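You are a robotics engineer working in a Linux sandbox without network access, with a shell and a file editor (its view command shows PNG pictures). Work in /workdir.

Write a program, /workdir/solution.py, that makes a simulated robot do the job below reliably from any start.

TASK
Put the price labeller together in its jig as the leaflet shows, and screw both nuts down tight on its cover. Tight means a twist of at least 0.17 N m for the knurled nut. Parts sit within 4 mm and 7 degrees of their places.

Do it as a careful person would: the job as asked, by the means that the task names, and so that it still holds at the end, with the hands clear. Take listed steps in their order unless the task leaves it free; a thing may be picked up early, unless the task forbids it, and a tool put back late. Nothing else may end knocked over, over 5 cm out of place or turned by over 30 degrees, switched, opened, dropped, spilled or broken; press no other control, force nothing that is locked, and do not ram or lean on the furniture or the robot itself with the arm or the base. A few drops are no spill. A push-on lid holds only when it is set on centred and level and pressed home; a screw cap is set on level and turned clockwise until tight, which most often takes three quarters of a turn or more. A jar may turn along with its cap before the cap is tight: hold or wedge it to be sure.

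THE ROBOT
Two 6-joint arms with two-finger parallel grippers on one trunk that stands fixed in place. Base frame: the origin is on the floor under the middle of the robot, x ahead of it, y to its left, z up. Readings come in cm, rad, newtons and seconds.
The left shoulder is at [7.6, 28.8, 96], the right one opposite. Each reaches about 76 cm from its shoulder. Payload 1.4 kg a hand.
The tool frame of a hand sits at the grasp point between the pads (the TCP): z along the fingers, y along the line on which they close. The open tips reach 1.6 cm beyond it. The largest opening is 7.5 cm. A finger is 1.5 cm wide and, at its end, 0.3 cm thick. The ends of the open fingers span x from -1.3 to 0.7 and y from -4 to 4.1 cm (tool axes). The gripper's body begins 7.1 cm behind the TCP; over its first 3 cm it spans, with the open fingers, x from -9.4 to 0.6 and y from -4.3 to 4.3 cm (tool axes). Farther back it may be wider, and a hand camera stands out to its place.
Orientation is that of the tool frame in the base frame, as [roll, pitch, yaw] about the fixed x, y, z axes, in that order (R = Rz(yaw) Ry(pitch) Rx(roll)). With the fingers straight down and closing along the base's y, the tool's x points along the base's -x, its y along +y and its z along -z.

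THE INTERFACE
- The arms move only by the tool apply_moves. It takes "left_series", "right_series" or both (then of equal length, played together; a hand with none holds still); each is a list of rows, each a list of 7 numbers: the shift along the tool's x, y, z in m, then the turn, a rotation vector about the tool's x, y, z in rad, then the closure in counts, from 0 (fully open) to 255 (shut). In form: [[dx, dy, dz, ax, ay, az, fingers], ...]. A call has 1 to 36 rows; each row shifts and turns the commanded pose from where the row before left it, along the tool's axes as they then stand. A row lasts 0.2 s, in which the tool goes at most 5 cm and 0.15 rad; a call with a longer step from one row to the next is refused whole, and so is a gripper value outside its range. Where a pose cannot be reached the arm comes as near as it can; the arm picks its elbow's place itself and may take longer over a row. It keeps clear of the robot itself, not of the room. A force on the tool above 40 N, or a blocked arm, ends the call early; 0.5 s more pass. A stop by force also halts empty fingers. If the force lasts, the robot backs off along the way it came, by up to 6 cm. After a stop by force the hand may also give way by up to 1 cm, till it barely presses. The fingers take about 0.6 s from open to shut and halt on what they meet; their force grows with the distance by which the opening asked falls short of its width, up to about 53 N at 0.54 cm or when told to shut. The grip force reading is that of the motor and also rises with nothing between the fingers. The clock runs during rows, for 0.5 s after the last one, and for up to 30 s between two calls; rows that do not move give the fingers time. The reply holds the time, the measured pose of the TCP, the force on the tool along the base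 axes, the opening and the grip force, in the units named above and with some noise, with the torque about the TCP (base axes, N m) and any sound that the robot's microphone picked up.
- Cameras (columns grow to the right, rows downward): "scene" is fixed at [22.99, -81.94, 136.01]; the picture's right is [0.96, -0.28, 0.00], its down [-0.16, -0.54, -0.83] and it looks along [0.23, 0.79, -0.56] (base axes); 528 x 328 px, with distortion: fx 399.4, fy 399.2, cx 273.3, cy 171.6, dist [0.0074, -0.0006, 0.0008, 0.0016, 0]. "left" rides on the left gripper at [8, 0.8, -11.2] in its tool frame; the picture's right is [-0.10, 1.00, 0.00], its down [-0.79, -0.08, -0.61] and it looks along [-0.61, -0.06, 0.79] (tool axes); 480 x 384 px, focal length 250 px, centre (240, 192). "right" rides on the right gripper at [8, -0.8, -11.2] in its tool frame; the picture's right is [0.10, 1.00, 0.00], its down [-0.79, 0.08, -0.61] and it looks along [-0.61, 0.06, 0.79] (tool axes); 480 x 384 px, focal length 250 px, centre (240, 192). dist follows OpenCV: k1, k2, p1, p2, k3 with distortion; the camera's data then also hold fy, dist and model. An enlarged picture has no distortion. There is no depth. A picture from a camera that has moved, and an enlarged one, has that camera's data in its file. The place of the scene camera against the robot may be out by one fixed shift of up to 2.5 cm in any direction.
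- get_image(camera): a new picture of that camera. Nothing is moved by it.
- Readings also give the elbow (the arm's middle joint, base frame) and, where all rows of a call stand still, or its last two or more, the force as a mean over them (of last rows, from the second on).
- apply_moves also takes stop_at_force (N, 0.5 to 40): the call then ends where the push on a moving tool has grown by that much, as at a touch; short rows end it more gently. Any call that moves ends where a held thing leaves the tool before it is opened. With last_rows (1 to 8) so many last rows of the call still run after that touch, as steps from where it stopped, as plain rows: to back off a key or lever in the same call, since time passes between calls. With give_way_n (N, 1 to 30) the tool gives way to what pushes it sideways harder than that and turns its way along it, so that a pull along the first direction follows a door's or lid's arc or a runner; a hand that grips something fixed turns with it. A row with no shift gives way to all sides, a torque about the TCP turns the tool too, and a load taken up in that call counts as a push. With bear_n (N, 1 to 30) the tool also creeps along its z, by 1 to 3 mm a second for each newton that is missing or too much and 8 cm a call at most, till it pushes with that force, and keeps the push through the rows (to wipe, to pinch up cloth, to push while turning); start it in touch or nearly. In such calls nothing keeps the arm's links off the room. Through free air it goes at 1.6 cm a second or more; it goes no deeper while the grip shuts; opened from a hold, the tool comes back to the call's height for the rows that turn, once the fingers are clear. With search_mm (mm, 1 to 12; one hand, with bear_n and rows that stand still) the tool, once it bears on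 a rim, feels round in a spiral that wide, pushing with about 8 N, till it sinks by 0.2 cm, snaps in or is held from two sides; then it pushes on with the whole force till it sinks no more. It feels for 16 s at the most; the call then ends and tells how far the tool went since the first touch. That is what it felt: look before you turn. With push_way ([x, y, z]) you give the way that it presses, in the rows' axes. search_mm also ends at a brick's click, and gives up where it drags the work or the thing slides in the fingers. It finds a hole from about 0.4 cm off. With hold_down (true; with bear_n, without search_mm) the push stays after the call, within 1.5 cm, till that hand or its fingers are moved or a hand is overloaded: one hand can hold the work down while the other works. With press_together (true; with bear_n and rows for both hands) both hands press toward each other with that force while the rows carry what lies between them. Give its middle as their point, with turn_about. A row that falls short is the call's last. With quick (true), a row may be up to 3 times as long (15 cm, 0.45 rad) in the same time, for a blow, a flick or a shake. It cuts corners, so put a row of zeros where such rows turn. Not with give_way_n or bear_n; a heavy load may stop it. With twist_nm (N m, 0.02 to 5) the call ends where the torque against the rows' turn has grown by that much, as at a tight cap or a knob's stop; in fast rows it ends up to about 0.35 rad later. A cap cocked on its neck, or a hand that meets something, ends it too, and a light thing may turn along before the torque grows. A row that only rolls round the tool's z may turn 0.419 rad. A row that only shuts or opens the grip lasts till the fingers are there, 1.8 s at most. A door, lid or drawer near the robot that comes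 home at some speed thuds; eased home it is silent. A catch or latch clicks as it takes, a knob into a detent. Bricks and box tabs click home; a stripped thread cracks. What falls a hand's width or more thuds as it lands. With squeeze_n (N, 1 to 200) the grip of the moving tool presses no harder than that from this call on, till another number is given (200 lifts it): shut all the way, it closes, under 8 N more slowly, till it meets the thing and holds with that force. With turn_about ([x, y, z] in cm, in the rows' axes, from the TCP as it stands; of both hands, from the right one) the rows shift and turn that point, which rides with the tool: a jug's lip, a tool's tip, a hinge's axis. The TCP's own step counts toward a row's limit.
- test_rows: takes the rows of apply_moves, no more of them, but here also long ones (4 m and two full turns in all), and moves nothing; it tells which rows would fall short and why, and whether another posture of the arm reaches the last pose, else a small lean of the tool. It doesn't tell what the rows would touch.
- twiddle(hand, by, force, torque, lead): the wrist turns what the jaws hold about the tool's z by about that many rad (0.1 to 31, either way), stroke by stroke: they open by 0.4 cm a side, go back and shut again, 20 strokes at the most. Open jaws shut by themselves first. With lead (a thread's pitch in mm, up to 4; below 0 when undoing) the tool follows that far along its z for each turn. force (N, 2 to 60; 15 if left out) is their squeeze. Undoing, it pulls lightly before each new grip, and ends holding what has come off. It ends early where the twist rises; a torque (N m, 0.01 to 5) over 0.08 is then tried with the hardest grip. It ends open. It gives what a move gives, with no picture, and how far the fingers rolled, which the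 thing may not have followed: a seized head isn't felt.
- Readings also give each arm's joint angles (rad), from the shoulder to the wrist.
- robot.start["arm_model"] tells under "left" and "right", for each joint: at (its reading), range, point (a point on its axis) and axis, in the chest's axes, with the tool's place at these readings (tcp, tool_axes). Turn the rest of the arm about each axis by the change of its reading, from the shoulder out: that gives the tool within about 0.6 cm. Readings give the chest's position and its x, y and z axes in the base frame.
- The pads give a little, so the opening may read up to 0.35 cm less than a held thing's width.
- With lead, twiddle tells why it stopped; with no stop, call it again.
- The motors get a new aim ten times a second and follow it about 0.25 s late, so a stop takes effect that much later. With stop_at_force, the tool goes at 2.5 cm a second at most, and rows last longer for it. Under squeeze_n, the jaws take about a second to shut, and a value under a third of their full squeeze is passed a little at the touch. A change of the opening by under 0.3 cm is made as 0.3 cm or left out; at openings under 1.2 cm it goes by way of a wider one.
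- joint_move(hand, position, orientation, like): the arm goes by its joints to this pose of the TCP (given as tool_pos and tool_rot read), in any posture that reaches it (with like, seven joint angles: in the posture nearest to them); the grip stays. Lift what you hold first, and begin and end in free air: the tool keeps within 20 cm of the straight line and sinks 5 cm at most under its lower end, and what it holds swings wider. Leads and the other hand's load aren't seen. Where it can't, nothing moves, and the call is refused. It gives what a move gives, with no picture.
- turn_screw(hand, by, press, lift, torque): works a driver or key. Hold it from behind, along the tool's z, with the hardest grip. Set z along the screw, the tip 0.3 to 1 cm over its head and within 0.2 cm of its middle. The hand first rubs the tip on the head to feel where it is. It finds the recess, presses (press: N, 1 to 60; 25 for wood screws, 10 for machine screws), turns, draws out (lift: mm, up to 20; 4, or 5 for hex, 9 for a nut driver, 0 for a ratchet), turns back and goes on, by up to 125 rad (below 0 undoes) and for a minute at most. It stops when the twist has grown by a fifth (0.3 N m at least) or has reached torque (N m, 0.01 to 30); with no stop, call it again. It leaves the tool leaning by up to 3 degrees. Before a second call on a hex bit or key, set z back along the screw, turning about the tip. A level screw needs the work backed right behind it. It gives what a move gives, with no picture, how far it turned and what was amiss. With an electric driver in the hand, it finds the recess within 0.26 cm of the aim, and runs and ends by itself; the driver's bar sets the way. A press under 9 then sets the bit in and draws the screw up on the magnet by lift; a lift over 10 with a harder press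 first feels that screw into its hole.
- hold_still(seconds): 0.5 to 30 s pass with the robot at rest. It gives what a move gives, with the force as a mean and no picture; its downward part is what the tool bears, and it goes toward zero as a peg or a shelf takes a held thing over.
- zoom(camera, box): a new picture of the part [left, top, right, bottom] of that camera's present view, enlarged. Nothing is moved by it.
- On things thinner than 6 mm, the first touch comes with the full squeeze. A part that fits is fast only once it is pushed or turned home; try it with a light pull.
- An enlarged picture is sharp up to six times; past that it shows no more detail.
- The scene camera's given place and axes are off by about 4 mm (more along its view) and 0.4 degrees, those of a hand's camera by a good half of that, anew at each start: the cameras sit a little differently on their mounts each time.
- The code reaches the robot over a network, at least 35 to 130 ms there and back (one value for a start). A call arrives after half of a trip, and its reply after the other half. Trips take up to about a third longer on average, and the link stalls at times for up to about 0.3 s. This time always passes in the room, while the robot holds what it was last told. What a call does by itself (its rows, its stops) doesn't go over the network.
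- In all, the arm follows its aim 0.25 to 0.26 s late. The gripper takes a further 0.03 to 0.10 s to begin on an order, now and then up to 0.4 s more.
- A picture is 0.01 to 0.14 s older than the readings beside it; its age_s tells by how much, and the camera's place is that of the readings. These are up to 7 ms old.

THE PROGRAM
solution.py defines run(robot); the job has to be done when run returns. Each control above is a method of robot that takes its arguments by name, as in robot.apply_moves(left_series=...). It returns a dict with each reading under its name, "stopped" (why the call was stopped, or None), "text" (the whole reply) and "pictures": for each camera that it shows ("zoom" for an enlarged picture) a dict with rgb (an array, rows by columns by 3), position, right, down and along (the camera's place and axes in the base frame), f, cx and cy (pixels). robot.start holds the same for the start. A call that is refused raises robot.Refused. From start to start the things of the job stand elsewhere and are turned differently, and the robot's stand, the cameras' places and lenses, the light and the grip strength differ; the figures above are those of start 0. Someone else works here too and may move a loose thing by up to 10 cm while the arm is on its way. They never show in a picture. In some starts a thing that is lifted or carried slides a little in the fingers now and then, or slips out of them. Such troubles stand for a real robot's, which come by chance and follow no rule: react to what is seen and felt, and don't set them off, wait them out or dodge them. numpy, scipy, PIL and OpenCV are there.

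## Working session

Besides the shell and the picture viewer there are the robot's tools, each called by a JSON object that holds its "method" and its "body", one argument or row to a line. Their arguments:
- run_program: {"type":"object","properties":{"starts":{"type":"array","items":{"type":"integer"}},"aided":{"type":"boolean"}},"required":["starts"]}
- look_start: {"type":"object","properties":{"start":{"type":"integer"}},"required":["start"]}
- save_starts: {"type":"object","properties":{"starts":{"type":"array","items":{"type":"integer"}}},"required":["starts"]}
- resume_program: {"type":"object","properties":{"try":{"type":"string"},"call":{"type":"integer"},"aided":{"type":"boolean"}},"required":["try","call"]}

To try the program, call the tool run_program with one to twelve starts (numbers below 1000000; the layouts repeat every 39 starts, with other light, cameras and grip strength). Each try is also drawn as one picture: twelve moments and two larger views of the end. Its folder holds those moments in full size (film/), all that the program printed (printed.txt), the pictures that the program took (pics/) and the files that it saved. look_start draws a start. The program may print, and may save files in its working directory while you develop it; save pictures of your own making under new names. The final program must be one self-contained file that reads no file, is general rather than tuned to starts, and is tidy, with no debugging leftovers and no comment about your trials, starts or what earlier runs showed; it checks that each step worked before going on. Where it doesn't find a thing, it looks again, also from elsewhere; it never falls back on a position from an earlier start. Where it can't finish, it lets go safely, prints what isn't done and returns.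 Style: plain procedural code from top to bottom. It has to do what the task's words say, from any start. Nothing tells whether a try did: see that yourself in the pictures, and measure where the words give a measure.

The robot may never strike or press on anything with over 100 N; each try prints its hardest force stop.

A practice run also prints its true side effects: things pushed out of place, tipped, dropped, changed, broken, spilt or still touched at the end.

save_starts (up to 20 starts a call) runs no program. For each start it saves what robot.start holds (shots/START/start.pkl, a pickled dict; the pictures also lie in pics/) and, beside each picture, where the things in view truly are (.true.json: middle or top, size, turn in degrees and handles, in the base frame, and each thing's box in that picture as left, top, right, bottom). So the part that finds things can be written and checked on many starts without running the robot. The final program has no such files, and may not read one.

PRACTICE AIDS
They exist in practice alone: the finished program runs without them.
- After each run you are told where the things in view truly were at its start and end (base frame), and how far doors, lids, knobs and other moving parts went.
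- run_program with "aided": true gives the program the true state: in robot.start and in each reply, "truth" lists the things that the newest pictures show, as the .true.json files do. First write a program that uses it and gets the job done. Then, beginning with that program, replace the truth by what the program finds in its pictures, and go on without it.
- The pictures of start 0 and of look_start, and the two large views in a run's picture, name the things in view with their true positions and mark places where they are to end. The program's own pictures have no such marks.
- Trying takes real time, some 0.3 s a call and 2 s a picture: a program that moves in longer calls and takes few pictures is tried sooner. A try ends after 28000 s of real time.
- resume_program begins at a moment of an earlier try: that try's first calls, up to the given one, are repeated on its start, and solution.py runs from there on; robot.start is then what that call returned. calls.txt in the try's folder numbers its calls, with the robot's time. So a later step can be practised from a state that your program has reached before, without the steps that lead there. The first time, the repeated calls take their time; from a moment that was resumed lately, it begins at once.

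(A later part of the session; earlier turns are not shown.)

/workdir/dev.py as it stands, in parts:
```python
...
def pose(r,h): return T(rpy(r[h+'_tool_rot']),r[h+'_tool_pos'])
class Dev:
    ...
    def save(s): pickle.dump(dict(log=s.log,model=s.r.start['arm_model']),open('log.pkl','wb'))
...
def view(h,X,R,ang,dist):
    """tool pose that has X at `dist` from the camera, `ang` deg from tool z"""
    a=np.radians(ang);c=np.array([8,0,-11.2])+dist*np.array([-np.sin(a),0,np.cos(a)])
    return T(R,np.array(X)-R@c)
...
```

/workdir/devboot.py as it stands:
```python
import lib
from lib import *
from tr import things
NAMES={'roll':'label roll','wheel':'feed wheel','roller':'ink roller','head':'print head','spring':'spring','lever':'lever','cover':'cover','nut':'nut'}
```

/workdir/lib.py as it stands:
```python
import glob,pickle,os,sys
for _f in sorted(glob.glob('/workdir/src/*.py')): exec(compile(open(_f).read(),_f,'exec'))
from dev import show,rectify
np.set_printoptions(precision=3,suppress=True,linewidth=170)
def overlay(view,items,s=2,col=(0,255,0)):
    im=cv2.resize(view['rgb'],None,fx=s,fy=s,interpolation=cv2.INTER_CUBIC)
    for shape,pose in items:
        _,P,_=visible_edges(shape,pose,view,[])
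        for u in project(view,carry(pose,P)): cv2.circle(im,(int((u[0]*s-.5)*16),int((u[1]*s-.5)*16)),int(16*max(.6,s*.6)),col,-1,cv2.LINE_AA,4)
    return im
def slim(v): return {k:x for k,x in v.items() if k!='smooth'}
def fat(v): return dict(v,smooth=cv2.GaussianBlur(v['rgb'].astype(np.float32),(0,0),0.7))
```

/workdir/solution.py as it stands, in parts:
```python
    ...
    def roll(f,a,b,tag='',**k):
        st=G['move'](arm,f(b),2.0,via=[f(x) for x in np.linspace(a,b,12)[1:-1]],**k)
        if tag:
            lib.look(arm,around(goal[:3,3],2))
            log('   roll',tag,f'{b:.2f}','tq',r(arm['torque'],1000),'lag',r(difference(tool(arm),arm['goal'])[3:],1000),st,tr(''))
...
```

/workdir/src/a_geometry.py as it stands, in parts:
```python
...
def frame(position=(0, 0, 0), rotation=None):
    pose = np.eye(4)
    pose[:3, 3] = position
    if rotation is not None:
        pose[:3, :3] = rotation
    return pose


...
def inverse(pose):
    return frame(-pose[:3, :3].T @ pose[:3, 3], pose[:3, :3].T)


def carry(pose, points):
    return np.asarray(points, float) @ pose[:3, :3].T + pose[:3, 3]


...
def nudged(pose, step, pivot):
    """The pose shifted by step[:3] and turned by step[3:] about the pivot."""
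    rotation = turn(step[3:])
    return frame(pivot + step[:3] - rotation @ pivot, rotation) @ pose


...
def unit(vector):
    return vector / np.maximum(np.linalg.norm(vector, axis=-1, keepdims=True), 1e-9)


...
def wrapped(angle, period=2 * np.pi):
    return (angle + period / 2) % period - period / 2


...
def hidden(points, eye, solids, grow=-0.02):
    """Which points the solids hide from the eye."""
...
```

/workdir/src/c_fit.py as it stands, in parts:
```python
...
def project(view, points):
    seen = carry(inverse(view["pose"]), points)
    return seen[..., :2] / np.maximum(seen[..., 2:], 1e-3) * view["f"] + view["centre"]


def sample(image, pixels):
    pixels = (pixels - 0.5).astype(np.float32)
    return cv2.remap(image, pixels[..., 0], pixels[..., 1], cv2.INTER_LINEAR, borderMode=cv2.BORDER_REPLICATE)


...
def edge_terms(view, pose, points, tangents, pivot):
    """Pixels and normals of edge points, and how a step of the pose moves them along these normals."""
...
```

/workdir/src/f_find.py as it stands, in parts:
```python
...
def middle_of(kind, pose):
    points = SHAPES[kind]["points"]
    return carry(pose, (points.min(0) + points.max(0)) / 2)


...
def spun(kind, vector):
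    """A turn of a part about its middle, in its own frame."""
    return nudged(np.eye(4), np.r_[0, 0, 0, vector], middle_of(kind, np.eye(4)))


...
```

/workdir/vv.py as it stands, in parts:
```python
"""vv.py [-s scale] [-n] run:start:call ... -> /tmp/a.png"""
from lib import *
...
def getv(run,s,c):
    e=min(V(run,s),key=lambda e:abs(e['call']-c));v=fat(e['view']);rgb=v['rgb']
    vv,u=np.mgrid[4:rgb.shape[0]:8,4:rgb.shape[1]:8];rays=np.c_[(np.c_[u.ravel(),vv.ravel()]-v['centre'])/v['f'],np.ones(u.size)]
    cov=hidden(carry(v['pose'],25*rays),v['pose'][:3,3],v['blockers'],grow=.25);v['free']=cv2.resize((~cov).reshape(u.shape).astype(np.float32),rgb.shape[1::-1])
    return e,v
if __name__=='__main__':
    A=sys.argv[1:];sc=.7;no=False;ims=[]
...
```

```bash
cd /workdir; cat > t21.py <<'E'
from vv import *
def common(v,T,half=0.16,n=330):
    # re-project on a fixed virtual camera aimed at the fingertips
    eye=v['pose'][:3,3];tgt=carry(T,(0,0,1.0));z=unit(tgt-eye);x=unit(np.cross(v['pose'][:3,1],z));y=np.cross(z,x)
    a,b=np.meshgrid(np.linspace(-half,half,n),np.linspace(-half,half,n));P=eye+10*(z+a[...,None]*x+b[...,None]*y)
    return sample(v['rgb'],project(v,P)),dict(pose=frame(eye,np.c_[x,y,z]),f=(n-1)/2/half,centre=np.array([n/2,n/2]))
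if __name__=='__main__':
  rows=[]
  for s,cs in((3,(290,293,299,312)),(0,(301,304,310,354))):
    ims=[]
    for c in cs:
        e,v=getv(14,s,c);im,vv=common(v,e['tool']);im=np.ascontiguousarray(im)
        k,p=e['fits'][0][:2]
        for u in project(vv,carry(p,[(0,-2,.6),(0,2,.6),(0,0,.6)])): cv2.circle(im,(int(u[0]),int(u[1])),3,(255,0,0),-1)
        cv2.putText(im,f"{s}:{c}",(3,14),0,.5,(255,255,0),1);ims.append(im)
    rows.append(np.hstack(ims))
  Image.fromarray(np.vstack(rows)).save('/tmp/a.png')
E
python t21.py
```

```text
(no output)
```

View /tmp/a.png

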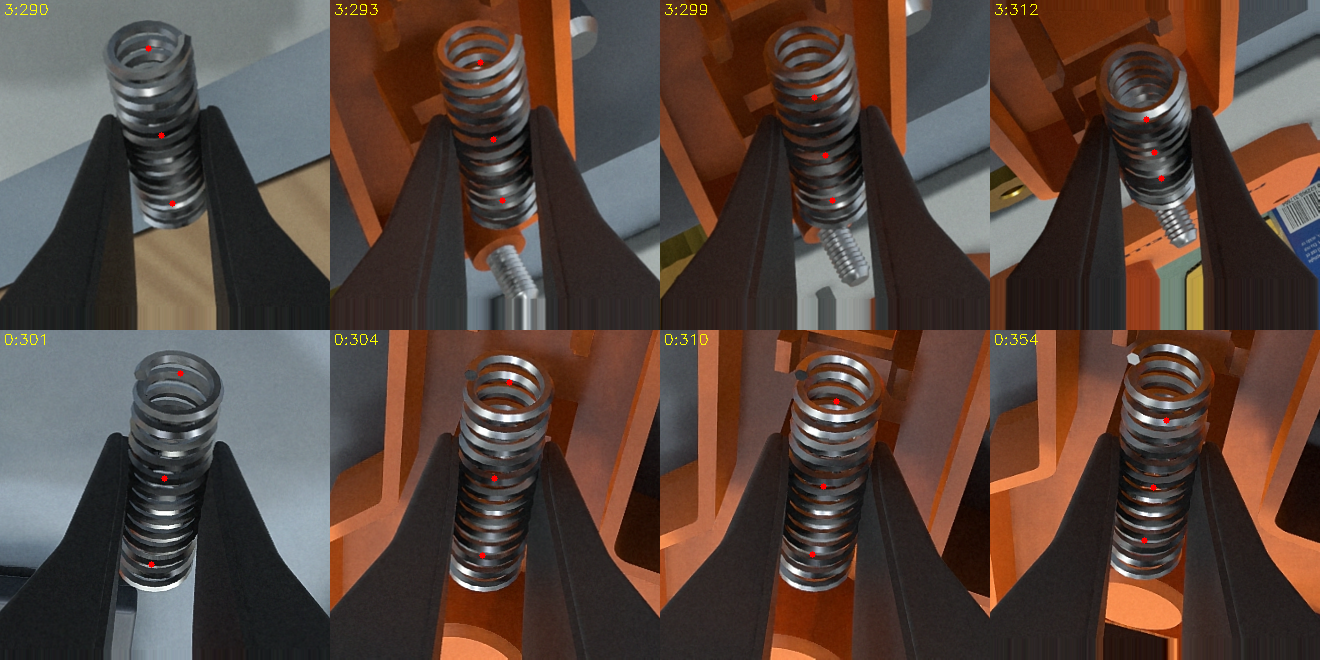

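```bash
cd /workdir; cat > /tmp/x.py <<'E'
from vv import *
ims=[]
for s,c in((0,304),(8,287),(8,330),(8,333)):
    e,v=getv(14,s,c);im=v['rgb'];print(im.shape,v['f'],e['call'])
    ims.append(cv2.resize(im,(640,512),interpolation=cv2.INTER_CUBIC))
Image.fromarray(np.vstack([np.hstack(ims[:2]),np.hstack(ims[2:])])).save('/tmp/a.png')
E
PYTHONPATH=. python /tmp/x.py
```

```text
Traceback (most recent call last):
  File "/tmp/x.py", line 1, in <module>
    from vv import *
  File "/workdir/vv.py", line 2, in <module>
    from lib import *
  File "/workdir/lib.py", line 2, in <module>
    for _f in sorted(glob.glob('/workdir/src/*.py')): exec(compile(open(_f).read(),_f,'exec'))
                                                      ~~~~^^^^^^^^^^^^^^^^^^^^^^^^^^^^^^^^^^^^
  File "/workdir/src/a_geometry.py", line 7, in <module>
    import cv2
ModuleNotFoundError: No module named 'cv2'
```

View /tmp/a.png

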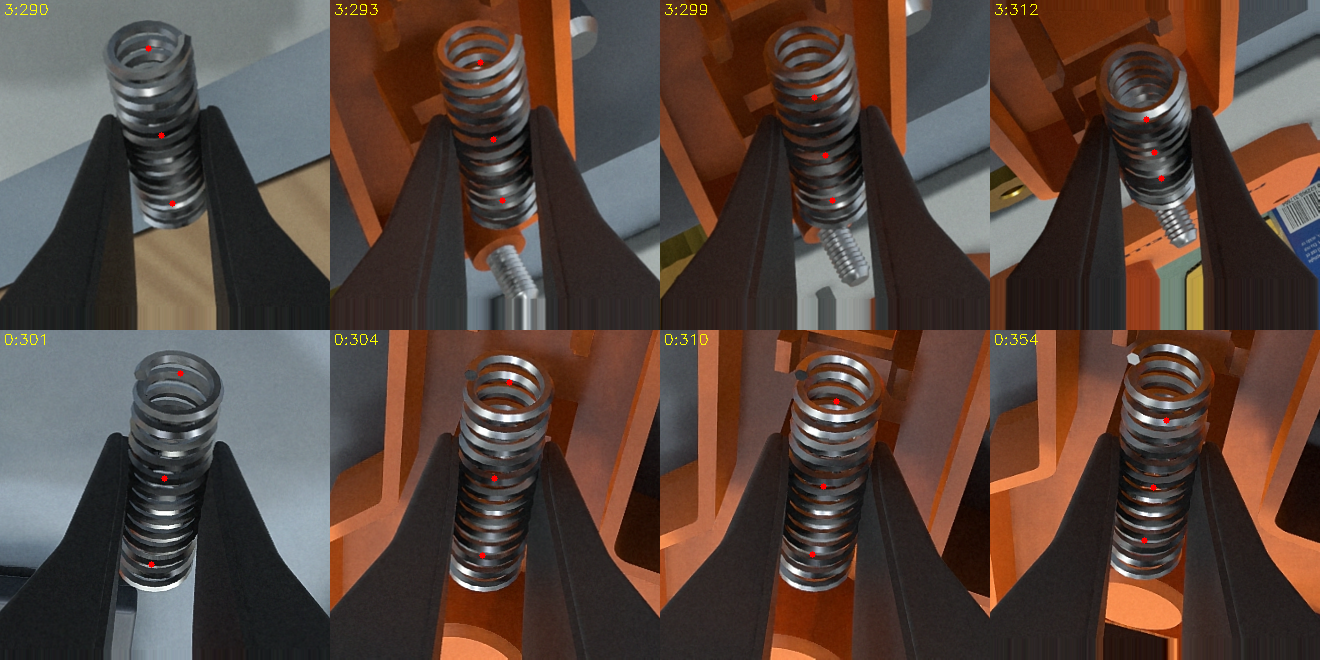

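```bash
cd /workdir; cp /tmp/x.py x.py; python x.py
```

```text
(384, 480, 3) 1042.7 304
(384, 480, 3) 1142.0 286
(384, 480, 3) 627.0 330
(384, 480, 3) 726.8 333
```

View /tmp/a.png

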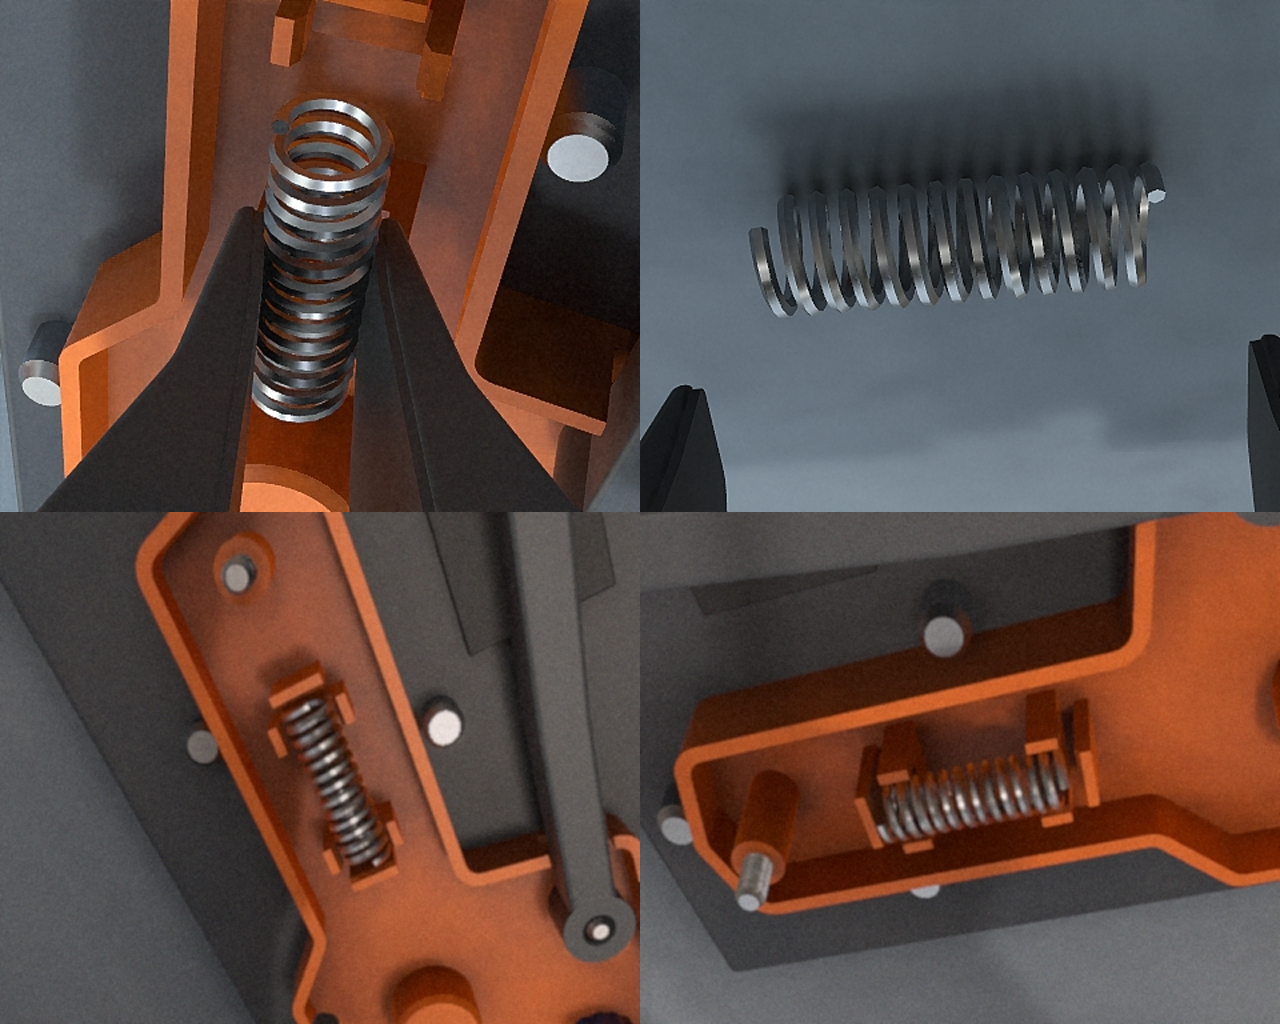

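```bash
cd /workdir; export OMP_NUM_THREADS=1 OPENBLAS_NUM_THREADS=1; cat > t22.py <<'E'
from vv import *
import time
P=dict(R=.53,r=.07,p=.296,s=1)
def wire_edges(eye):
    R,r,p,s=P['R'],P['r'],P['p'],P['s']
    t=np.linspace(-13*np.pi,13*np.pi,13*17)
    mid=np.c_[R*np.cos(t),p*t/2/np.pi,s*R*np.sin(t)];tan=unit(np.c_[-R*np.sin(t),0*t+p/2/np.pi,s*R*np.cos(t)])
    eye=eye-.6*UP
    side=np.cross(tan,unit(eye-mid));ok=np.tile(np.linalg.norm(side,axis=1)>.5,2)
    pts=np.vstack([mid+r*unit(side),mid-r*unit(side)]);tan=np.vstack([tan,tan])
    ray=pts[:,None]+unit(eye-pts)[:,None]*np.arange(.12,2.4,.04)[:,None]
    ang=np.arctan2(s*ray[...,2],ray[...,0]);off=wrapped(ray[...,1]-p*ang/2/np.pi,p)
    hit=(np.hypot(np.hypot(ray[...,0],ray[...,2])-R,off)<.85*r)&(np.abs(ray[...,1]-off)<6.5*p)
    ok&=~hit.any(1)
    return pts[ok]+.6*UP,tan[ok]
def edge_maps(view,per_cm,blur=.018,k=.12):
    soft=cv2.GaussianBlur(view['smooth'],(0,0),max(.3,blur*per_cm))
    dy,dx=np.gradient(soft,axis=(0,1));g=max(1,.03*per_cm)*2
    ch=np.array([np.linalg.norm(np.cos(a)*dx+np.sin(a)*dy,axis=2) for a in np.arange(12)*np.pi/12],np.float32)*g
    return np.maximum(ch-.5*np.roll(ch,6,0),0)/(ch+k*2*soft.max(2)+8)
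def scores(maps,view,pose,steps,pivot,blockers):
    eye=view['pose'][:3,3];pts,tan=wire_edges(carry(inverse(pose),eye));w=carry(pose,pts)
    keep=~hidden(w,eye,view['blockers']+list(blockers),.05);pts,tan,w=pts[keep],tan[keep],w[keep]
    px,nrm,_=edge_terms(view,pose,pts,tan,pivot)
    J=np.stack([(project(view,carry(nudged(np.eye(4),.01*e,pivot),w))-px)/.01 for e in np.eye(6)],2).astype(np.float32)
    key=np.rint(np.arctan2(nrm[:,1],nrm[:,0])*12/np.pi).astype(int)%12
    at=px[:,:,None].astype(np.float32)+J@steps.T.astype(np.float32)
    h,wd=maps.shape[1:];col=np.clip(at[:,0],0,wd-1).astype(np.int32);row=np.clip(at[:,1],0,h-1).astype(np.int32)
    return maps.ravel()[(key[:,None].astype(np.int32)*h+row)*wd+col].mean(0)
def fit_coils(pose,view,spread,axes=np.eye(3),pivot=None,blockers=(),n=2500,dbg=False):
    pivot=middle_of('spring',pose) if pivot is None else pivot
    maps=edge_maps(view,view['f']/np.linalg.norm(pivot-view['pose'][:3,3]));rnd=np.random.default_rng(0)
    L=np.kron(np.eye(2),axes)*spread;found=[]
    for ph in np.arange(16)*np.pi/8:
        base=pose@spun('spring',(0,ph,0));z=rnd.standard_normal((n,6))
        sc=scores(maps,view,base,z@L.T,pivot,blockers)
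        found+=[(sc[i],base,z[i]) for i in np.argsort(-sc)[:3]]
    found.sort(key=lambda e:-e[0]);out=[]
    fine=np.minimum(1,np.array([.06,.06,.06,.03,.03,.03])/spread)
    for s0,base,z0 in found[:12]:
        cur=nudged(base,L@z0,pivot);z=np.zeros(6);C=np.diag(fine**2)
        for it in range(4):
            zs=rnd.multivariate_normal(z,C,250);sc=scores(maps,view,cur,zs@L.T,pivot,blockers)-.002*np.sum((zs+z0)**2,1)
            b=zs[np.argsort(-sc)[:20]];z=b.mean(0);C=1.3*np.cov(b.T)+.03*C
        out.append((np.sort(sc)[-10:].mean(),nudged(cur,L@z,pivot)))
    out.sort(key=lambda e:-e[0])
    if dbg: print('   ',[f"{s:.3f}@{(inverse(out[0][1])@p)[1,3]:.2f}" for s,p in out])
    return out[0][1],out[0][0]
def draw(v,pose,half=3,n=460):
    m=middle_of('spring',pose);c=project(v,m);s=n/2/(half*v['f']/np.linalg.norm(m-v['pose'][:3,3]))
    M=np.array([[s,0,n/2-s*(c[0]-.5)-.5],[0,s,n/2-s*(c[1]-.5)-.5]]);im=cv2.warpAffine(v['rgb'],M,(n,n),flags=cv2.INTER_CUBIC)
    im=np.clip(im*1.4,0,255).astype(np.uint8)
    pts,_=wire_edges(carry(inverse(pose),v['pose'][:3,3]))
    for u in (project(v,carry(pose,pts))-c)*s+n/2-.5: cv2.circle(im,(int(u[0]*16),int(u[1]*16)),16,(0,255,0),-1,cv2.LINE_AA,4)
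    return im
if __name__=='__main__':
  ims=[]
  for s,c in((8,286),(0,301),(3,290)):
    e,v=getv(14,s,c);p0=e['fits'][0][3]
    for hand in (1,-1):
        P['s']=hand;t=time.time();p,sc=fit_coils(p0,v,np.array([.15,.15,.15,.06,.06,.06]),dbg=True);print(s,c,hand,f'{sc:.3f}',time.time()-t);ims.append(draw(v,p,2.4))
  Image.fromarray(np.vstack([np.hstack(ims[0::2]),np.hstack(ims[1::2])])).save('/tmp/a.png')
E
python t22.py
```

```text
    ['0.420@0.00', '0.418@-0.20', '0.416@0.04', '0.416@-0.04', '0.415@-0.20', '0.413@0.08', '0.413@0.04', '0.409@0.00', '0.408@0.01', '0.406@0.03', '0.400@-0.06', '0.398@-0.30']
8 286 1 0.420 0.2855195999145508
    ['0.494@0.00', '0.494@-0.02', '0.491@0.04', '0.488@-0.05', '0.488@0.02', '0.487@-0.04', '0.486@-0.02', '0.484@-0.07', '0.482@-0.01', '0.482@0.01', '0.472@-0.23', '0.470@0.12']
8 286 -1 0.494 0.25202107429504395
    ['0.458@0.00', '0.455@-0.17', '0.454@-0.01', '0.451@-0.11', '0.451@-0.13', '0.448@-0.02', '0.445@0.19', '0.444@-0.07', '0.442@-0.08', '0.441@-0.11', '0.440@-0.05', '0.438@0.06']
0 301 1 0.458 0.27184343338012695
    ['0.504@0.00', '0.501@-0.01', '0.496@-0.07', '0.496@0.04', '0.496@0.03', '0.496@0.02', '0.491@-0.01', '0.490@0.07', '0.477@0.05', '0.476@0.20', '0.469@-0.07', '0.453@0.20']
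0 301 -1 0.504 0.2668483257293701
    ['0.432@0.00', '0.426@-0.13', '0.425@-0.03', '0.425@0.02', '0.421@-0.14', '0.421@-0.06', '0.420@-0.12', '0.420@-0.02', '0.412@0.00', '0.410@0.06', '0.408@0.13', '0.408@0.11']
3 290 1 0.432 0.34967637062072754
    ['0.440@0.00', '0.438@-0.16', '0.433@-0.00', '0.431@0.14', '0.428@-0.11', '0.427@0.08', '0.421@0.03', '0.420@0.23', '0.415@0.02', '0.409@0.08', '0.398@-0.18', '0.396@0.19']
3 290 -1 0.440 0.32883572578430176
```

View /tmp/a.png

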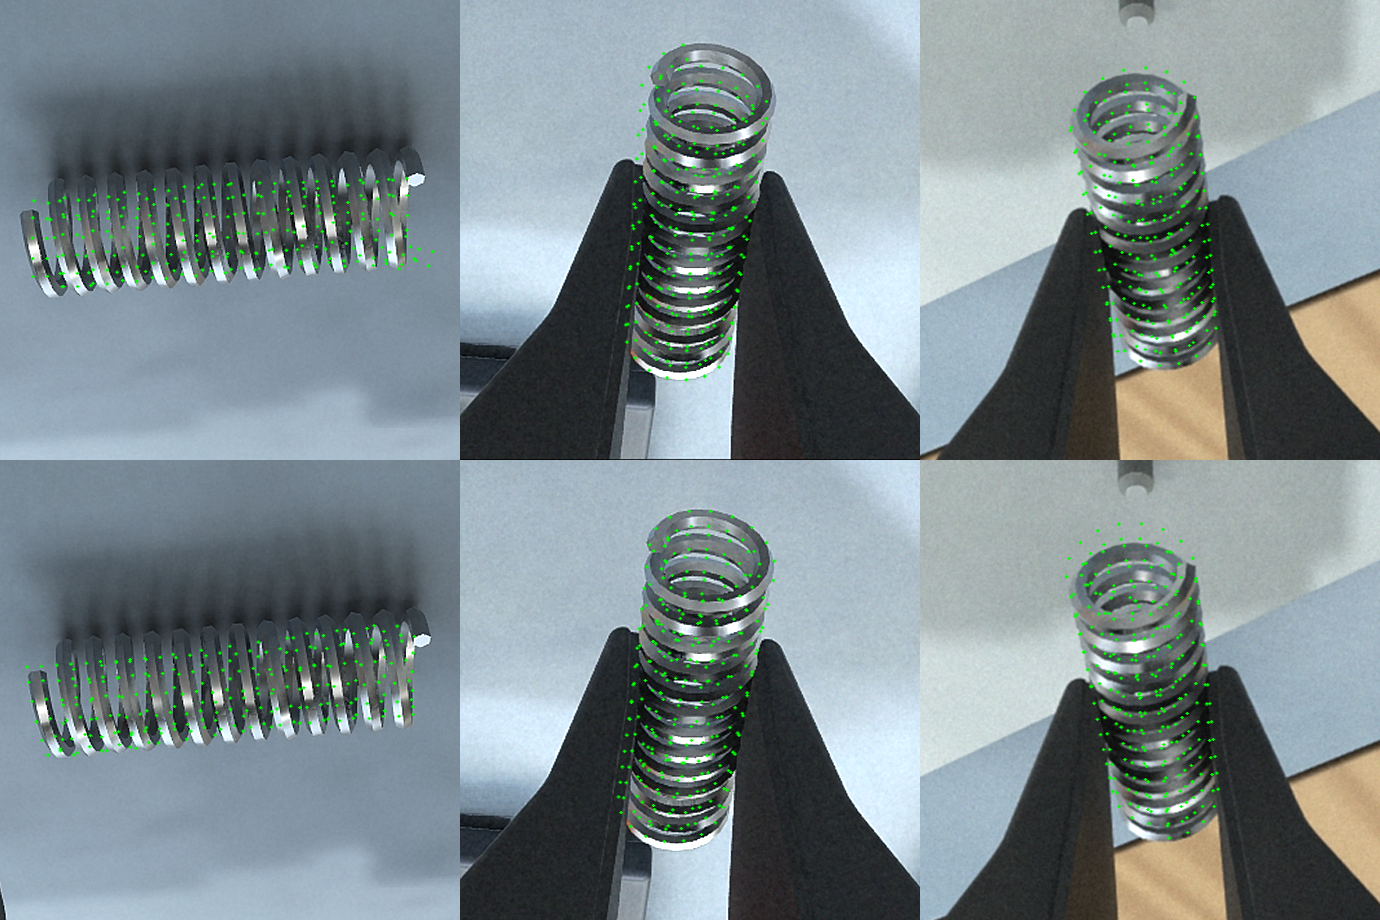

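```bash
cd /workdir; cat > x.py <<'E'
from vv import *
e,v=getv(14,8,286);im=v['rgb'][100:260,70:410];print(e['fits'][0][1], v['pose'], np.linalg.norm(v['pose'][:3,3]-e['fits'][0][1][:3,3]))
im=cv2.resize(im,None,fx=4,fy=4,interpolation=cv2.INTER_CUBIC);im=(255*(im/255.)**.7).astype(np.uint8)
Image.fromarray(im).save('/tmp/a.png')
E
python x.py
```

```text
[[ 0.864 -0.503  0.    63.271]
 [ 0.503  0.864 -0.001 24.692]
 [ 0.001  0.001  1.    73.939]
 [ 0.     0.     0.     1.   ]] [[-0.433  0.289  0.854 51.577]
 [ 0.9    0.082  0.428 18.704]
 [ 0.054  0.954 -0.295 82.176]
 [ 0.     0.     0.     1.   ]] 15.506993480532712
```

View /tmp/a.png

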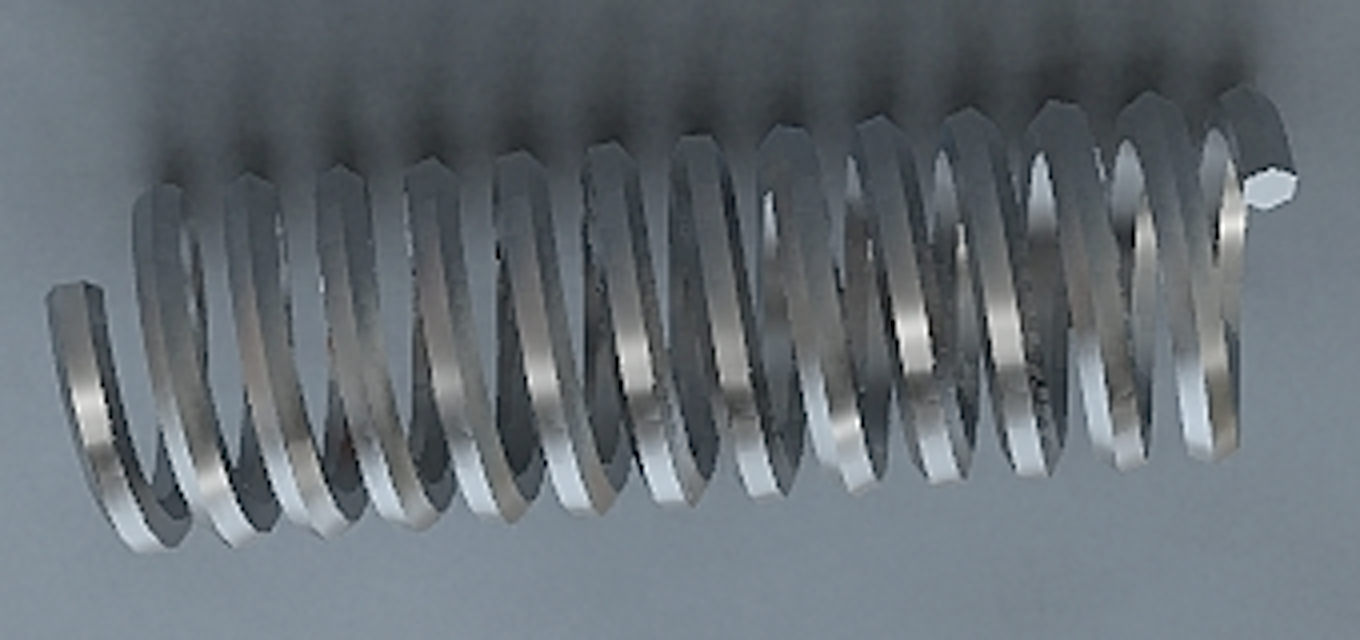

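```bash
cd /workdir; export OMP_NUM_THREADS=1 OPENBLAS_NUM_THREADS=1; cat > t22.py <<'E'
from vv import *
import time
P=dict(R=.52,r=.08,p=.295,wend=2.5,wph=2.5,wside=1.0,blur=.018,k=.24)
def wire_edges(eye):
    R,r,p=P['R'],P['r'],P['p']
    t=np.linspace(-15*np.pi,15*np.pi,15*17)
    mid=np.c_[R*np.cos(t),p*t/2/np.pi,-R*np.sin(t)];tan=unit(np.c_[-R*np.sin(t),0*t+p/2/np.pi,-R*np.cos(t)])
    eye=eye-.6*UP
    side=np.cross(tan,unit(eye-mid));ok=np.tile(np.linalg.norm(side,axis=1)>.5,2)
    pts=np.vstack([mid+r*unit(side),mid-r*unit(side)]);tan=np.vstack([tan,tan]);t=np.abs(np.r_[t,t])/np.pi
    w=np.where(t>13.2,-P['wph'],np.where(t>13,0,np.where(t>11,P['wend'],1.)))
    ray=pts[:,None]+unit(eye-pts)[:,None]*np.arange(-2.4,2.4,.04)[:,None]
    ang=np.arctan2(-ray[...,2],ray[...,0]);off=wrapped(ray[...,1]-p*ang/2/np.pi,p);rad=np.hypot(ray[...,0],ray[...,2])
    hit=(np.hypot(rad-R,off)<.85*r)&(np.abs(ray[...,1]-off)<6.5*p)
    ok&=np.where(w<0,~((rad<R+r+.05)&(np.abs(ray[...,1]-off)<6.5*p)).any(1),~hit[:,63:].any(1))
    return pts[ok]+.6*UP,tan[ok],w[ok]
def edge_maps(view,per_cm):
    soft=cv2.GaussianBlur(view['smooth'],(0,0),max(.3,P['blur']*per_cm))
    dy,dx=np.gradient(soft,axis=(0,1));g=max(1,.03*per_cm)*2
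    ch=np.array([np.linalg.norm(np.cos(a)*dx+np.sin(a)*dy,axis=2) for a in np.arange(12)*np.pi/12],np.float32)*g
    return np.maximum(ch-.5*np.roll(ch,6,0),0)/(ch+P['k']*soft.max(2)+8)
def scores(maps,view,pose,steps,pivot,blockers):
    eye=view['pose'][:3,3];pts,tan,wt=wire_edges(carry(inverse(pose),eye));w=carry(pose,pts)
    keep=~hidden(w,eye,view['blockers']+list(blockers),.05);pts,tan,w,wt=pts[keep],tan[keep],w[keep],wt[keep]
    px,nrm,_=edge_terms(view,pose,pts,tan,pivot)
    J=np.stack([(project(view,carry(nudged(np.eye(4),.01*e,pivot),w))-px)/.01 for e in np.eye(6)],2).astype(np.float32)
    key=np.rint(np.arctan2(nrm[:,1],nrm[:,0])*12/np.pi).astype(int)%12
    at=px[:,:,None].astype(np.float32)+J@steps.T.astype(np.float32)
    h,wd=maps.shape[1:];col=np.clip(at[:,0],0,wd-1).astype(np.int32);row=np.clip(at[:,1],0,h-1).astype(np.int32)
    return (wt/wt[wt>0].sum()).astype(np.float32)@maps.ravel()[(key[:,None].astype(np.int32)*h+row)*wd+col]
def fit_coils(pose,view,spread,axes=np.eye(3),pivot=None,blockers=(),n=5000,dbg=False):
    pivot=middle_of('spring',pose) if pivot is None else pivot
    maps=edge_maps(view,view['f']/np.linalg.norm(pivot-view['pose'][:3,3]));rnd=np.random.default_rng(0)
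    L=np.kron(np.eye(2),axes)*spread;found=[]
    for ph in np.arange(16)*np.pi/8:
        base=pose@spun('spring',(0,ph,0));z=rnd.standard_normal((n,6))
        sc=scores(maps,view,base,z@L.T,pivot,blockers)
        found+=[(sc[i],base,z[i]) for i in np.argsort(-sc)[:3]]
    found.sort(key=lambda e:-e[0]);out=[]
    fine=np.minimum(1,np.array([.06,.06,.06,.03,.03,.03])/spread)
    for s0,base,z0 in found[:20]:
        cur=nudged(base,L@z0,pivot);z=np.zeros(6);C=np.diag(fine**2)
        for it in range(5):
            zs=rnd.multivariate_normal(z,C,250);sc=scores(maps,view,cur,zs@L.T,pivot,blockers)-.002*np.sum((zs+z0)**2,1)
            b=zs[np.argsort(-sc)[:20]];z=b.mean(0);C=1.3*np.cov(b.T)+.03*C
        out.append((np.sort(sc)[-10:].mean(),nudged(cur,L@z,pivot)))
    out.sort(key=lambda e:-e[0])
    if dbg: print('   ',[f"{s:.3f}@{(inverse(out[0][1])@p)[1,3]:.2f}" for s,p in out[:10]])
    return out[0][1],out[0][0]
def draw(v,pose,half=3,n=340):
    m=middle_of('spring',pose);c=project(v,m);s=n/2/(half*v['f']/np.linalg.norm(m-v['pose'][:3,3]))
    M=np.array([[s,0,n/2-s*(c[0]-.5)-.5],[0,s,n/2-s*(c[1]-.5)-.5]]);im=cv2.warpAffine(v['rgb'],M,(n,n),flags=cv2.INTER_CUBIC)
    im=np.clip(im*1.4,0,255).astype(np.uint8)
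    pts,_,w=wire_edges(carry(inverse(pose),v['pose'][:3,3]))
    for u,k in zip((project(v,carry(pose,pts))-c)*s+n/2-.5,w):
        if k>1 or k<0: cv2.circle(im,(int(u[0]*16),int(u[1]*16)),18,(0,255,0) if k>0 else (255,0,0),-1,cv2.LINE_AA,4)
    return im
if __name__=='__main__':
  ims=[]
  for s,cs in((3,(290,293,296,299,306,309,312)),(0,(301,304,307,310)),(0,(332,335,338,341,348,351,354)),(8,(312,315,318,321)),(8,(343,346,349))):
    e,v=getv(14,s,cs[0]);held=inverse(e['tool'])@e['fits'][0][3]
    for c in cs:
        e,v=getv(14,s,c);T=e['tool'];p0=T@held
        p,sc=fit_coils(p0,v,np.array([.2,.03,.2,.01,.12,.01]),T[:3,:3],carry(T,(.1,0,1.2)))
        d=T[:3,:3].T@(middle_of('spring',p)-middle_of('spring',p0));a=T[:3,:3].T@np.cross(p0[:3,1],p[:3,1])
        print(s,c,f'{sc:.3f}',d*10,np.degrees(a))
        if c in(290,299,312,301,310,354,321,343): ims.append(draw(v,p,2.2))
  Image.fromarray(np.vstack([np.hstack(ims[:4]),np.hstack(ims[4:])])).save('/tmp/a.png')
E
python t22.py
```

```text
3 290 0.489 [-1.713 -0.308  3.694] [-0.407 -2.402 -1.061]
3 293 0.512 [-0.762 -0.216  2.285] [-0.241 -1.207 -0.627]
3 296 0.500 [-0.605 -0.097  1.681] [-0.342 -0.472 -0.892]
3 299 0.494 [-0.86  -0.116  2.012] [-0.319 -0.949 -0.83 ]
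3 306 0.488 [-0.983  0.096  2.155] [-0.314 14.081 -0.819]
3 309 0.485 [-1.401 -0.092  2.381] [-0.104 13.84  -0.27 ]
3 312 0.453 [-0.271 -0.128  0.633] [-0.016 14.016 -0.042]
0 301 0.533 [-2.202  0.096 -0.06 ] [-0.071 -1.099 -0.286]
0 304 0.509 [-1.773  0.086  0.144] [ 0.022 -1.556  0.088]
0 307 0.513 [-1.862  0.097 -0.588] [-0.022 -0.731 -0.087]
0 310 0.513 [-1.641  0.033 -0.06 ] [0.081 0.198 0.326]
0 332 0.505 [-1.231  0.079  2.054] [ 0.06  -0.824  0.24 ]
0 335 0.517 [-1.198  0.118  2.385] [ 0.084 -1.155  0.335]
0 338 0.505 [-0.819  0.102  1.76 ] [ 0.1   -1.166  0.401]
0 341 0.510 [-1.112  0.081  2.763] [ 0.043 -1.074  0.172]
0 348 0.524 [-0.413 -0.07   1.881] [ 0.095 -1.327  0.38 ]
0 351 0.503 [-0.573  0.01   2.111] [ 0.054 -1.259  0.217]
0 354 0.506 [-0.971  0.158  2.053] [ 0.029 -1.019  0.118]
8 312 0.440 [-2.081 -0.16   1.132] [ 0.149 -0.694  0.597]
8 315 0.472 [-1.673 -0.058  0.233] [-0.002 -0.138 -0.01 ]
8 318 0.460 [-2.189  0.108  1.152] [-0.105 -0.922 -0.42 ]
8 321 0.450 [ 0.362 -0.206 -1.225] [-0.09   9.346 -0.361]
8 343 0.430 [-5.125  0.405 -2.285] [0.03  0.669 0.121]
8 346 0.445 [-4.602  0.2   -1.248] [-0.07  10.143 -0.281]
8 349 0.411 [-3.937 -0.014 -3.455] [0.015 7.649 0.059]Traceback (most recent call last):
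  File "/workdir/t22.py", line 68, in <module>
    Image.fromarray(np.vstack([np.hstack(ims[:4]),np.hstack(ims[4:])])).save('/tmp/a.png')
                    ~~~~~~~~~^^^^^^^^^^^^^^^^^^^^^^^^^^^^^^^^^^^^^^^^^
    return _nx.concatenate(arrs, 0, dtype=dtype, casting=casting)
           ~~~~~~~~~~~~~~~^^^^^^^^^^^^^^^^^^^^^^^^^^^^^^^^^^^^^^^
ValueError: all the input array dimensions except for the concatenation axis must match exactly, but along dimension 1, the array at index 0 has size 1360 and the array at index 1 has size 1700
```

View /tmp/a.png

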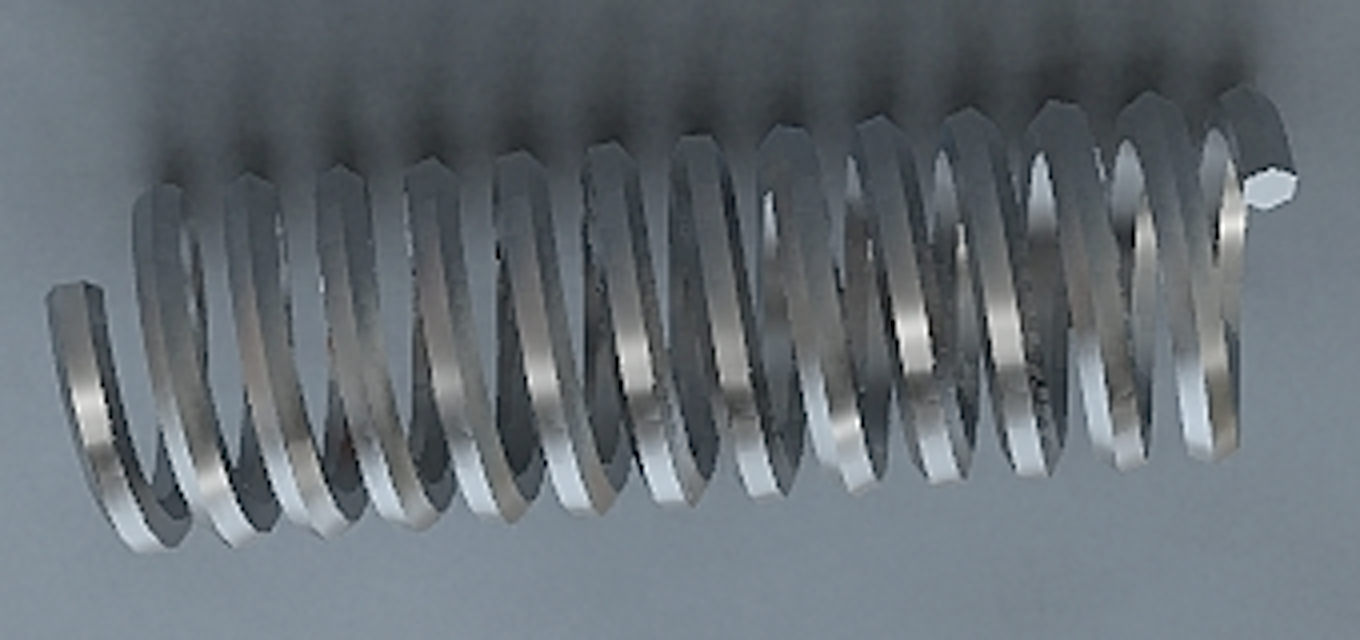

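```bash
cd /workdir; export OMP_NUM_THREADS=1 OPENBLAS_NUM_THREADS=1; sed -i 's/if c in(290,299,312,301,310,354,321,343)/if c in(290,306,301,310,318,343,346,349)/' t22.py; sed -i 's/(8,(312,315,318,321))/(8,(312,315,318))/' t22.py; python t22.py >/dev/null; python - <<'E'
from vv import *
for c in (312,315,318,321,343,346,349):
    e,v=getv(14,8,c);print(c,[ (t['centre'],t['yaw'],t['tilt'],t['foot_top_z']) for t in e['truth'] if 'spring' in t['name']], e['tool'][:3,3], e['tool'][2,0])
E
```

```text
312 [([34.2, 4.9, 82.0], 45.0, 85, [81.3, 82.6])] [34.725  4.844 83.224] -0.23348484486367424
315 [([47.4, -14.5, 79.1], 90.0, 85, [78.3, 79.8])] [ 48.15  -14.573  80.205] -0.2782858535181305
318 [([47.5, -14.6, 78.6], 90.0, 85, [77.6, 79.5])] [ 48.271 -14.769  79.655] -0.37477814721253905
321 [([47.5, -14.6, 78.5], 90.0, 85, [77.4, 79.5])] [ 48.277 -14.904  79.563] -0.4346409790299293
343 [([47.8, -14.5, 82.9], 92.0, 79, [82.1, 83.6])] [ 48.414 -14.79   83.466] -0.22589431874115928
346 [([47.3, -14.9, 79.2], 89.0, 90, [77.8, 80.5])] [ 48.108 -15.278  79.556] -0.60971486399417
349 [([47.6, -14.7, 78.6], 88.0, 90, [77.3, 79.9])] [ 48.312 -15.043  79.022] -0.5906337799800471
```

View /tmp/a.png

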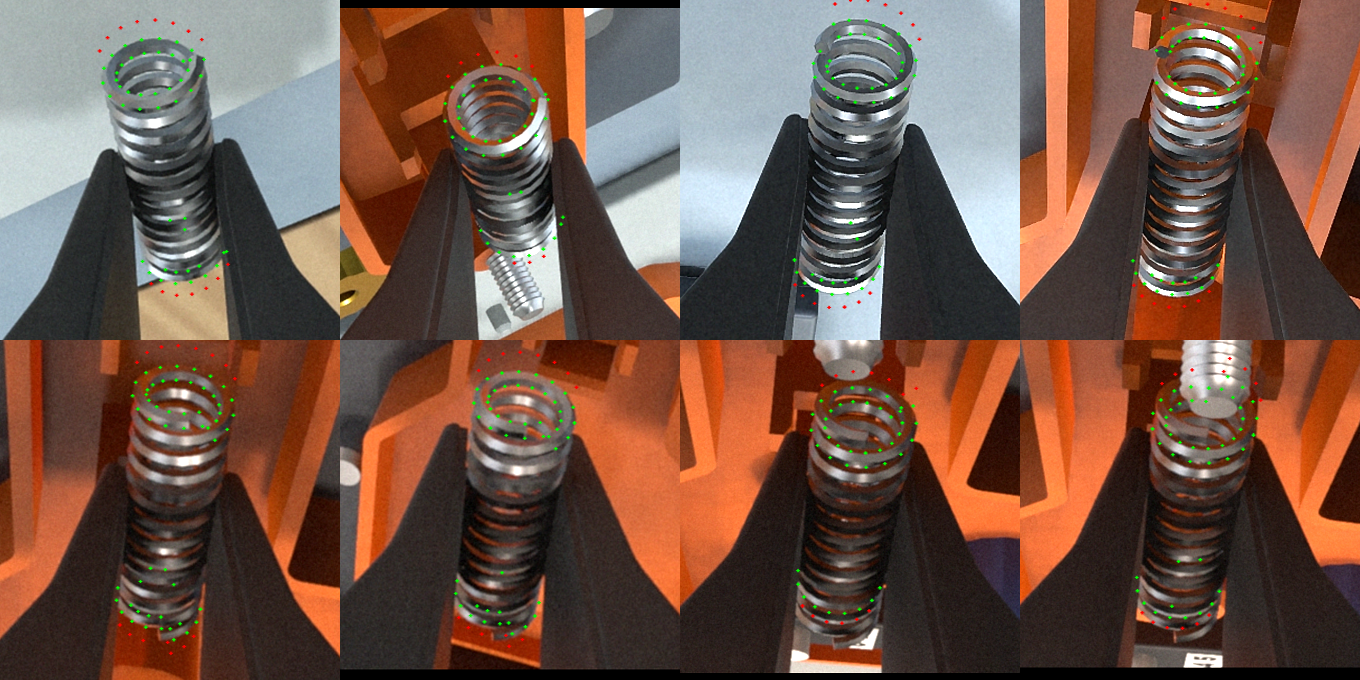

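```bash
cd /workdir; cat t15.py; cat sv.py; cat t12.py | head -40
```

```text
from sv import *
for s in map(int,sys.argv[1:]):
    d=load(s);out={};L=[l for l in d['L'] if 'true' in l]
    for k,c,t in d['parts']:
        vs=[l['view'] for l in L if l['true']['centre']==t['centre']]
        for kk in SHAPES:
            if kk==k: continue
            sc,p=identify(kk,laid([],kk,c,np.eye(3),.4),vs,[])
            if p is None or min(np.linalg.norm((middle_of(kk,p)-cc)[:2]) for k3,cc,_ in d['parts'] if k3==kk)<3: continue
            out[kk]=max(out.get(kk,(0,'')),(round(float(sc),2),k))
    print(s,out)
from devboot import *
SS=(1,3,5,6,7,13,15,16)
def load(s):
    d=pickle.load(open(f'/workdir/runs/012_start{s}/L.pkl','rb'))
    for l in d['L']: l['view']=fat(l['view'])
    d['parts']=[(NAMES[t['name'].split()[-1]],carry(d['W'],t['centre']),t) for t in things(s) if t['name'].split()[-1] in NAMES]
    return d
ORG={'lever':(.33,5.0),'cover':(-.22,-.05)}
def truepose(d,k,t):
    P=d['W']@flat(*t['centre'],np.radians(t['yaw']+90))
    return P@flat(*ORG.get(k,(0,0)),-t['size'][2]/2)
from sv import *
import time
R=[]
for s in map(int,sys.argv[1:]):
    d=load(s);out=[];L=[l for l in d['L'] if 'true' in l];t0=time.time()
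    for k,c,t in d['parts']:
        ls=[l for l in L if l['true']['centre']==t['centre']]
        vs=[l['view'] for l in ls]
        sc,p=identify(k,laid([],k,c+(.5,-.5,0),np.eye(3),.4),vs,[])
        if p is None: out.append(k+' NONE');continue
        m=middle_of(k,p)
        e=(m-c)*10
        y=f" y{np.degrees(wrapped(heading(p)-heading(d['W'])-np.radians(t['yaw']+90),np.pi if k=='spring' else 2*np.pi)):.0f}" if k not in ROUND else ''
        out.append(f"{k.split()[-1]} {sc:.2f} ({e[0]:.0f},{e[1]:.0f},{e[2]:.0f}){y} T{np.degrees(lean(p)):.0f}"+(f"/{t['tilt']}" if t['tilt']>2 else ''))
        R.append((s,k,p,sc,t['centre']))
    print(s,round(time.time()-t0),' | '.join(out))
pickle.dump(R,open(f'/tmp/R{sys.argv[1]}.pkl','wb'))
```

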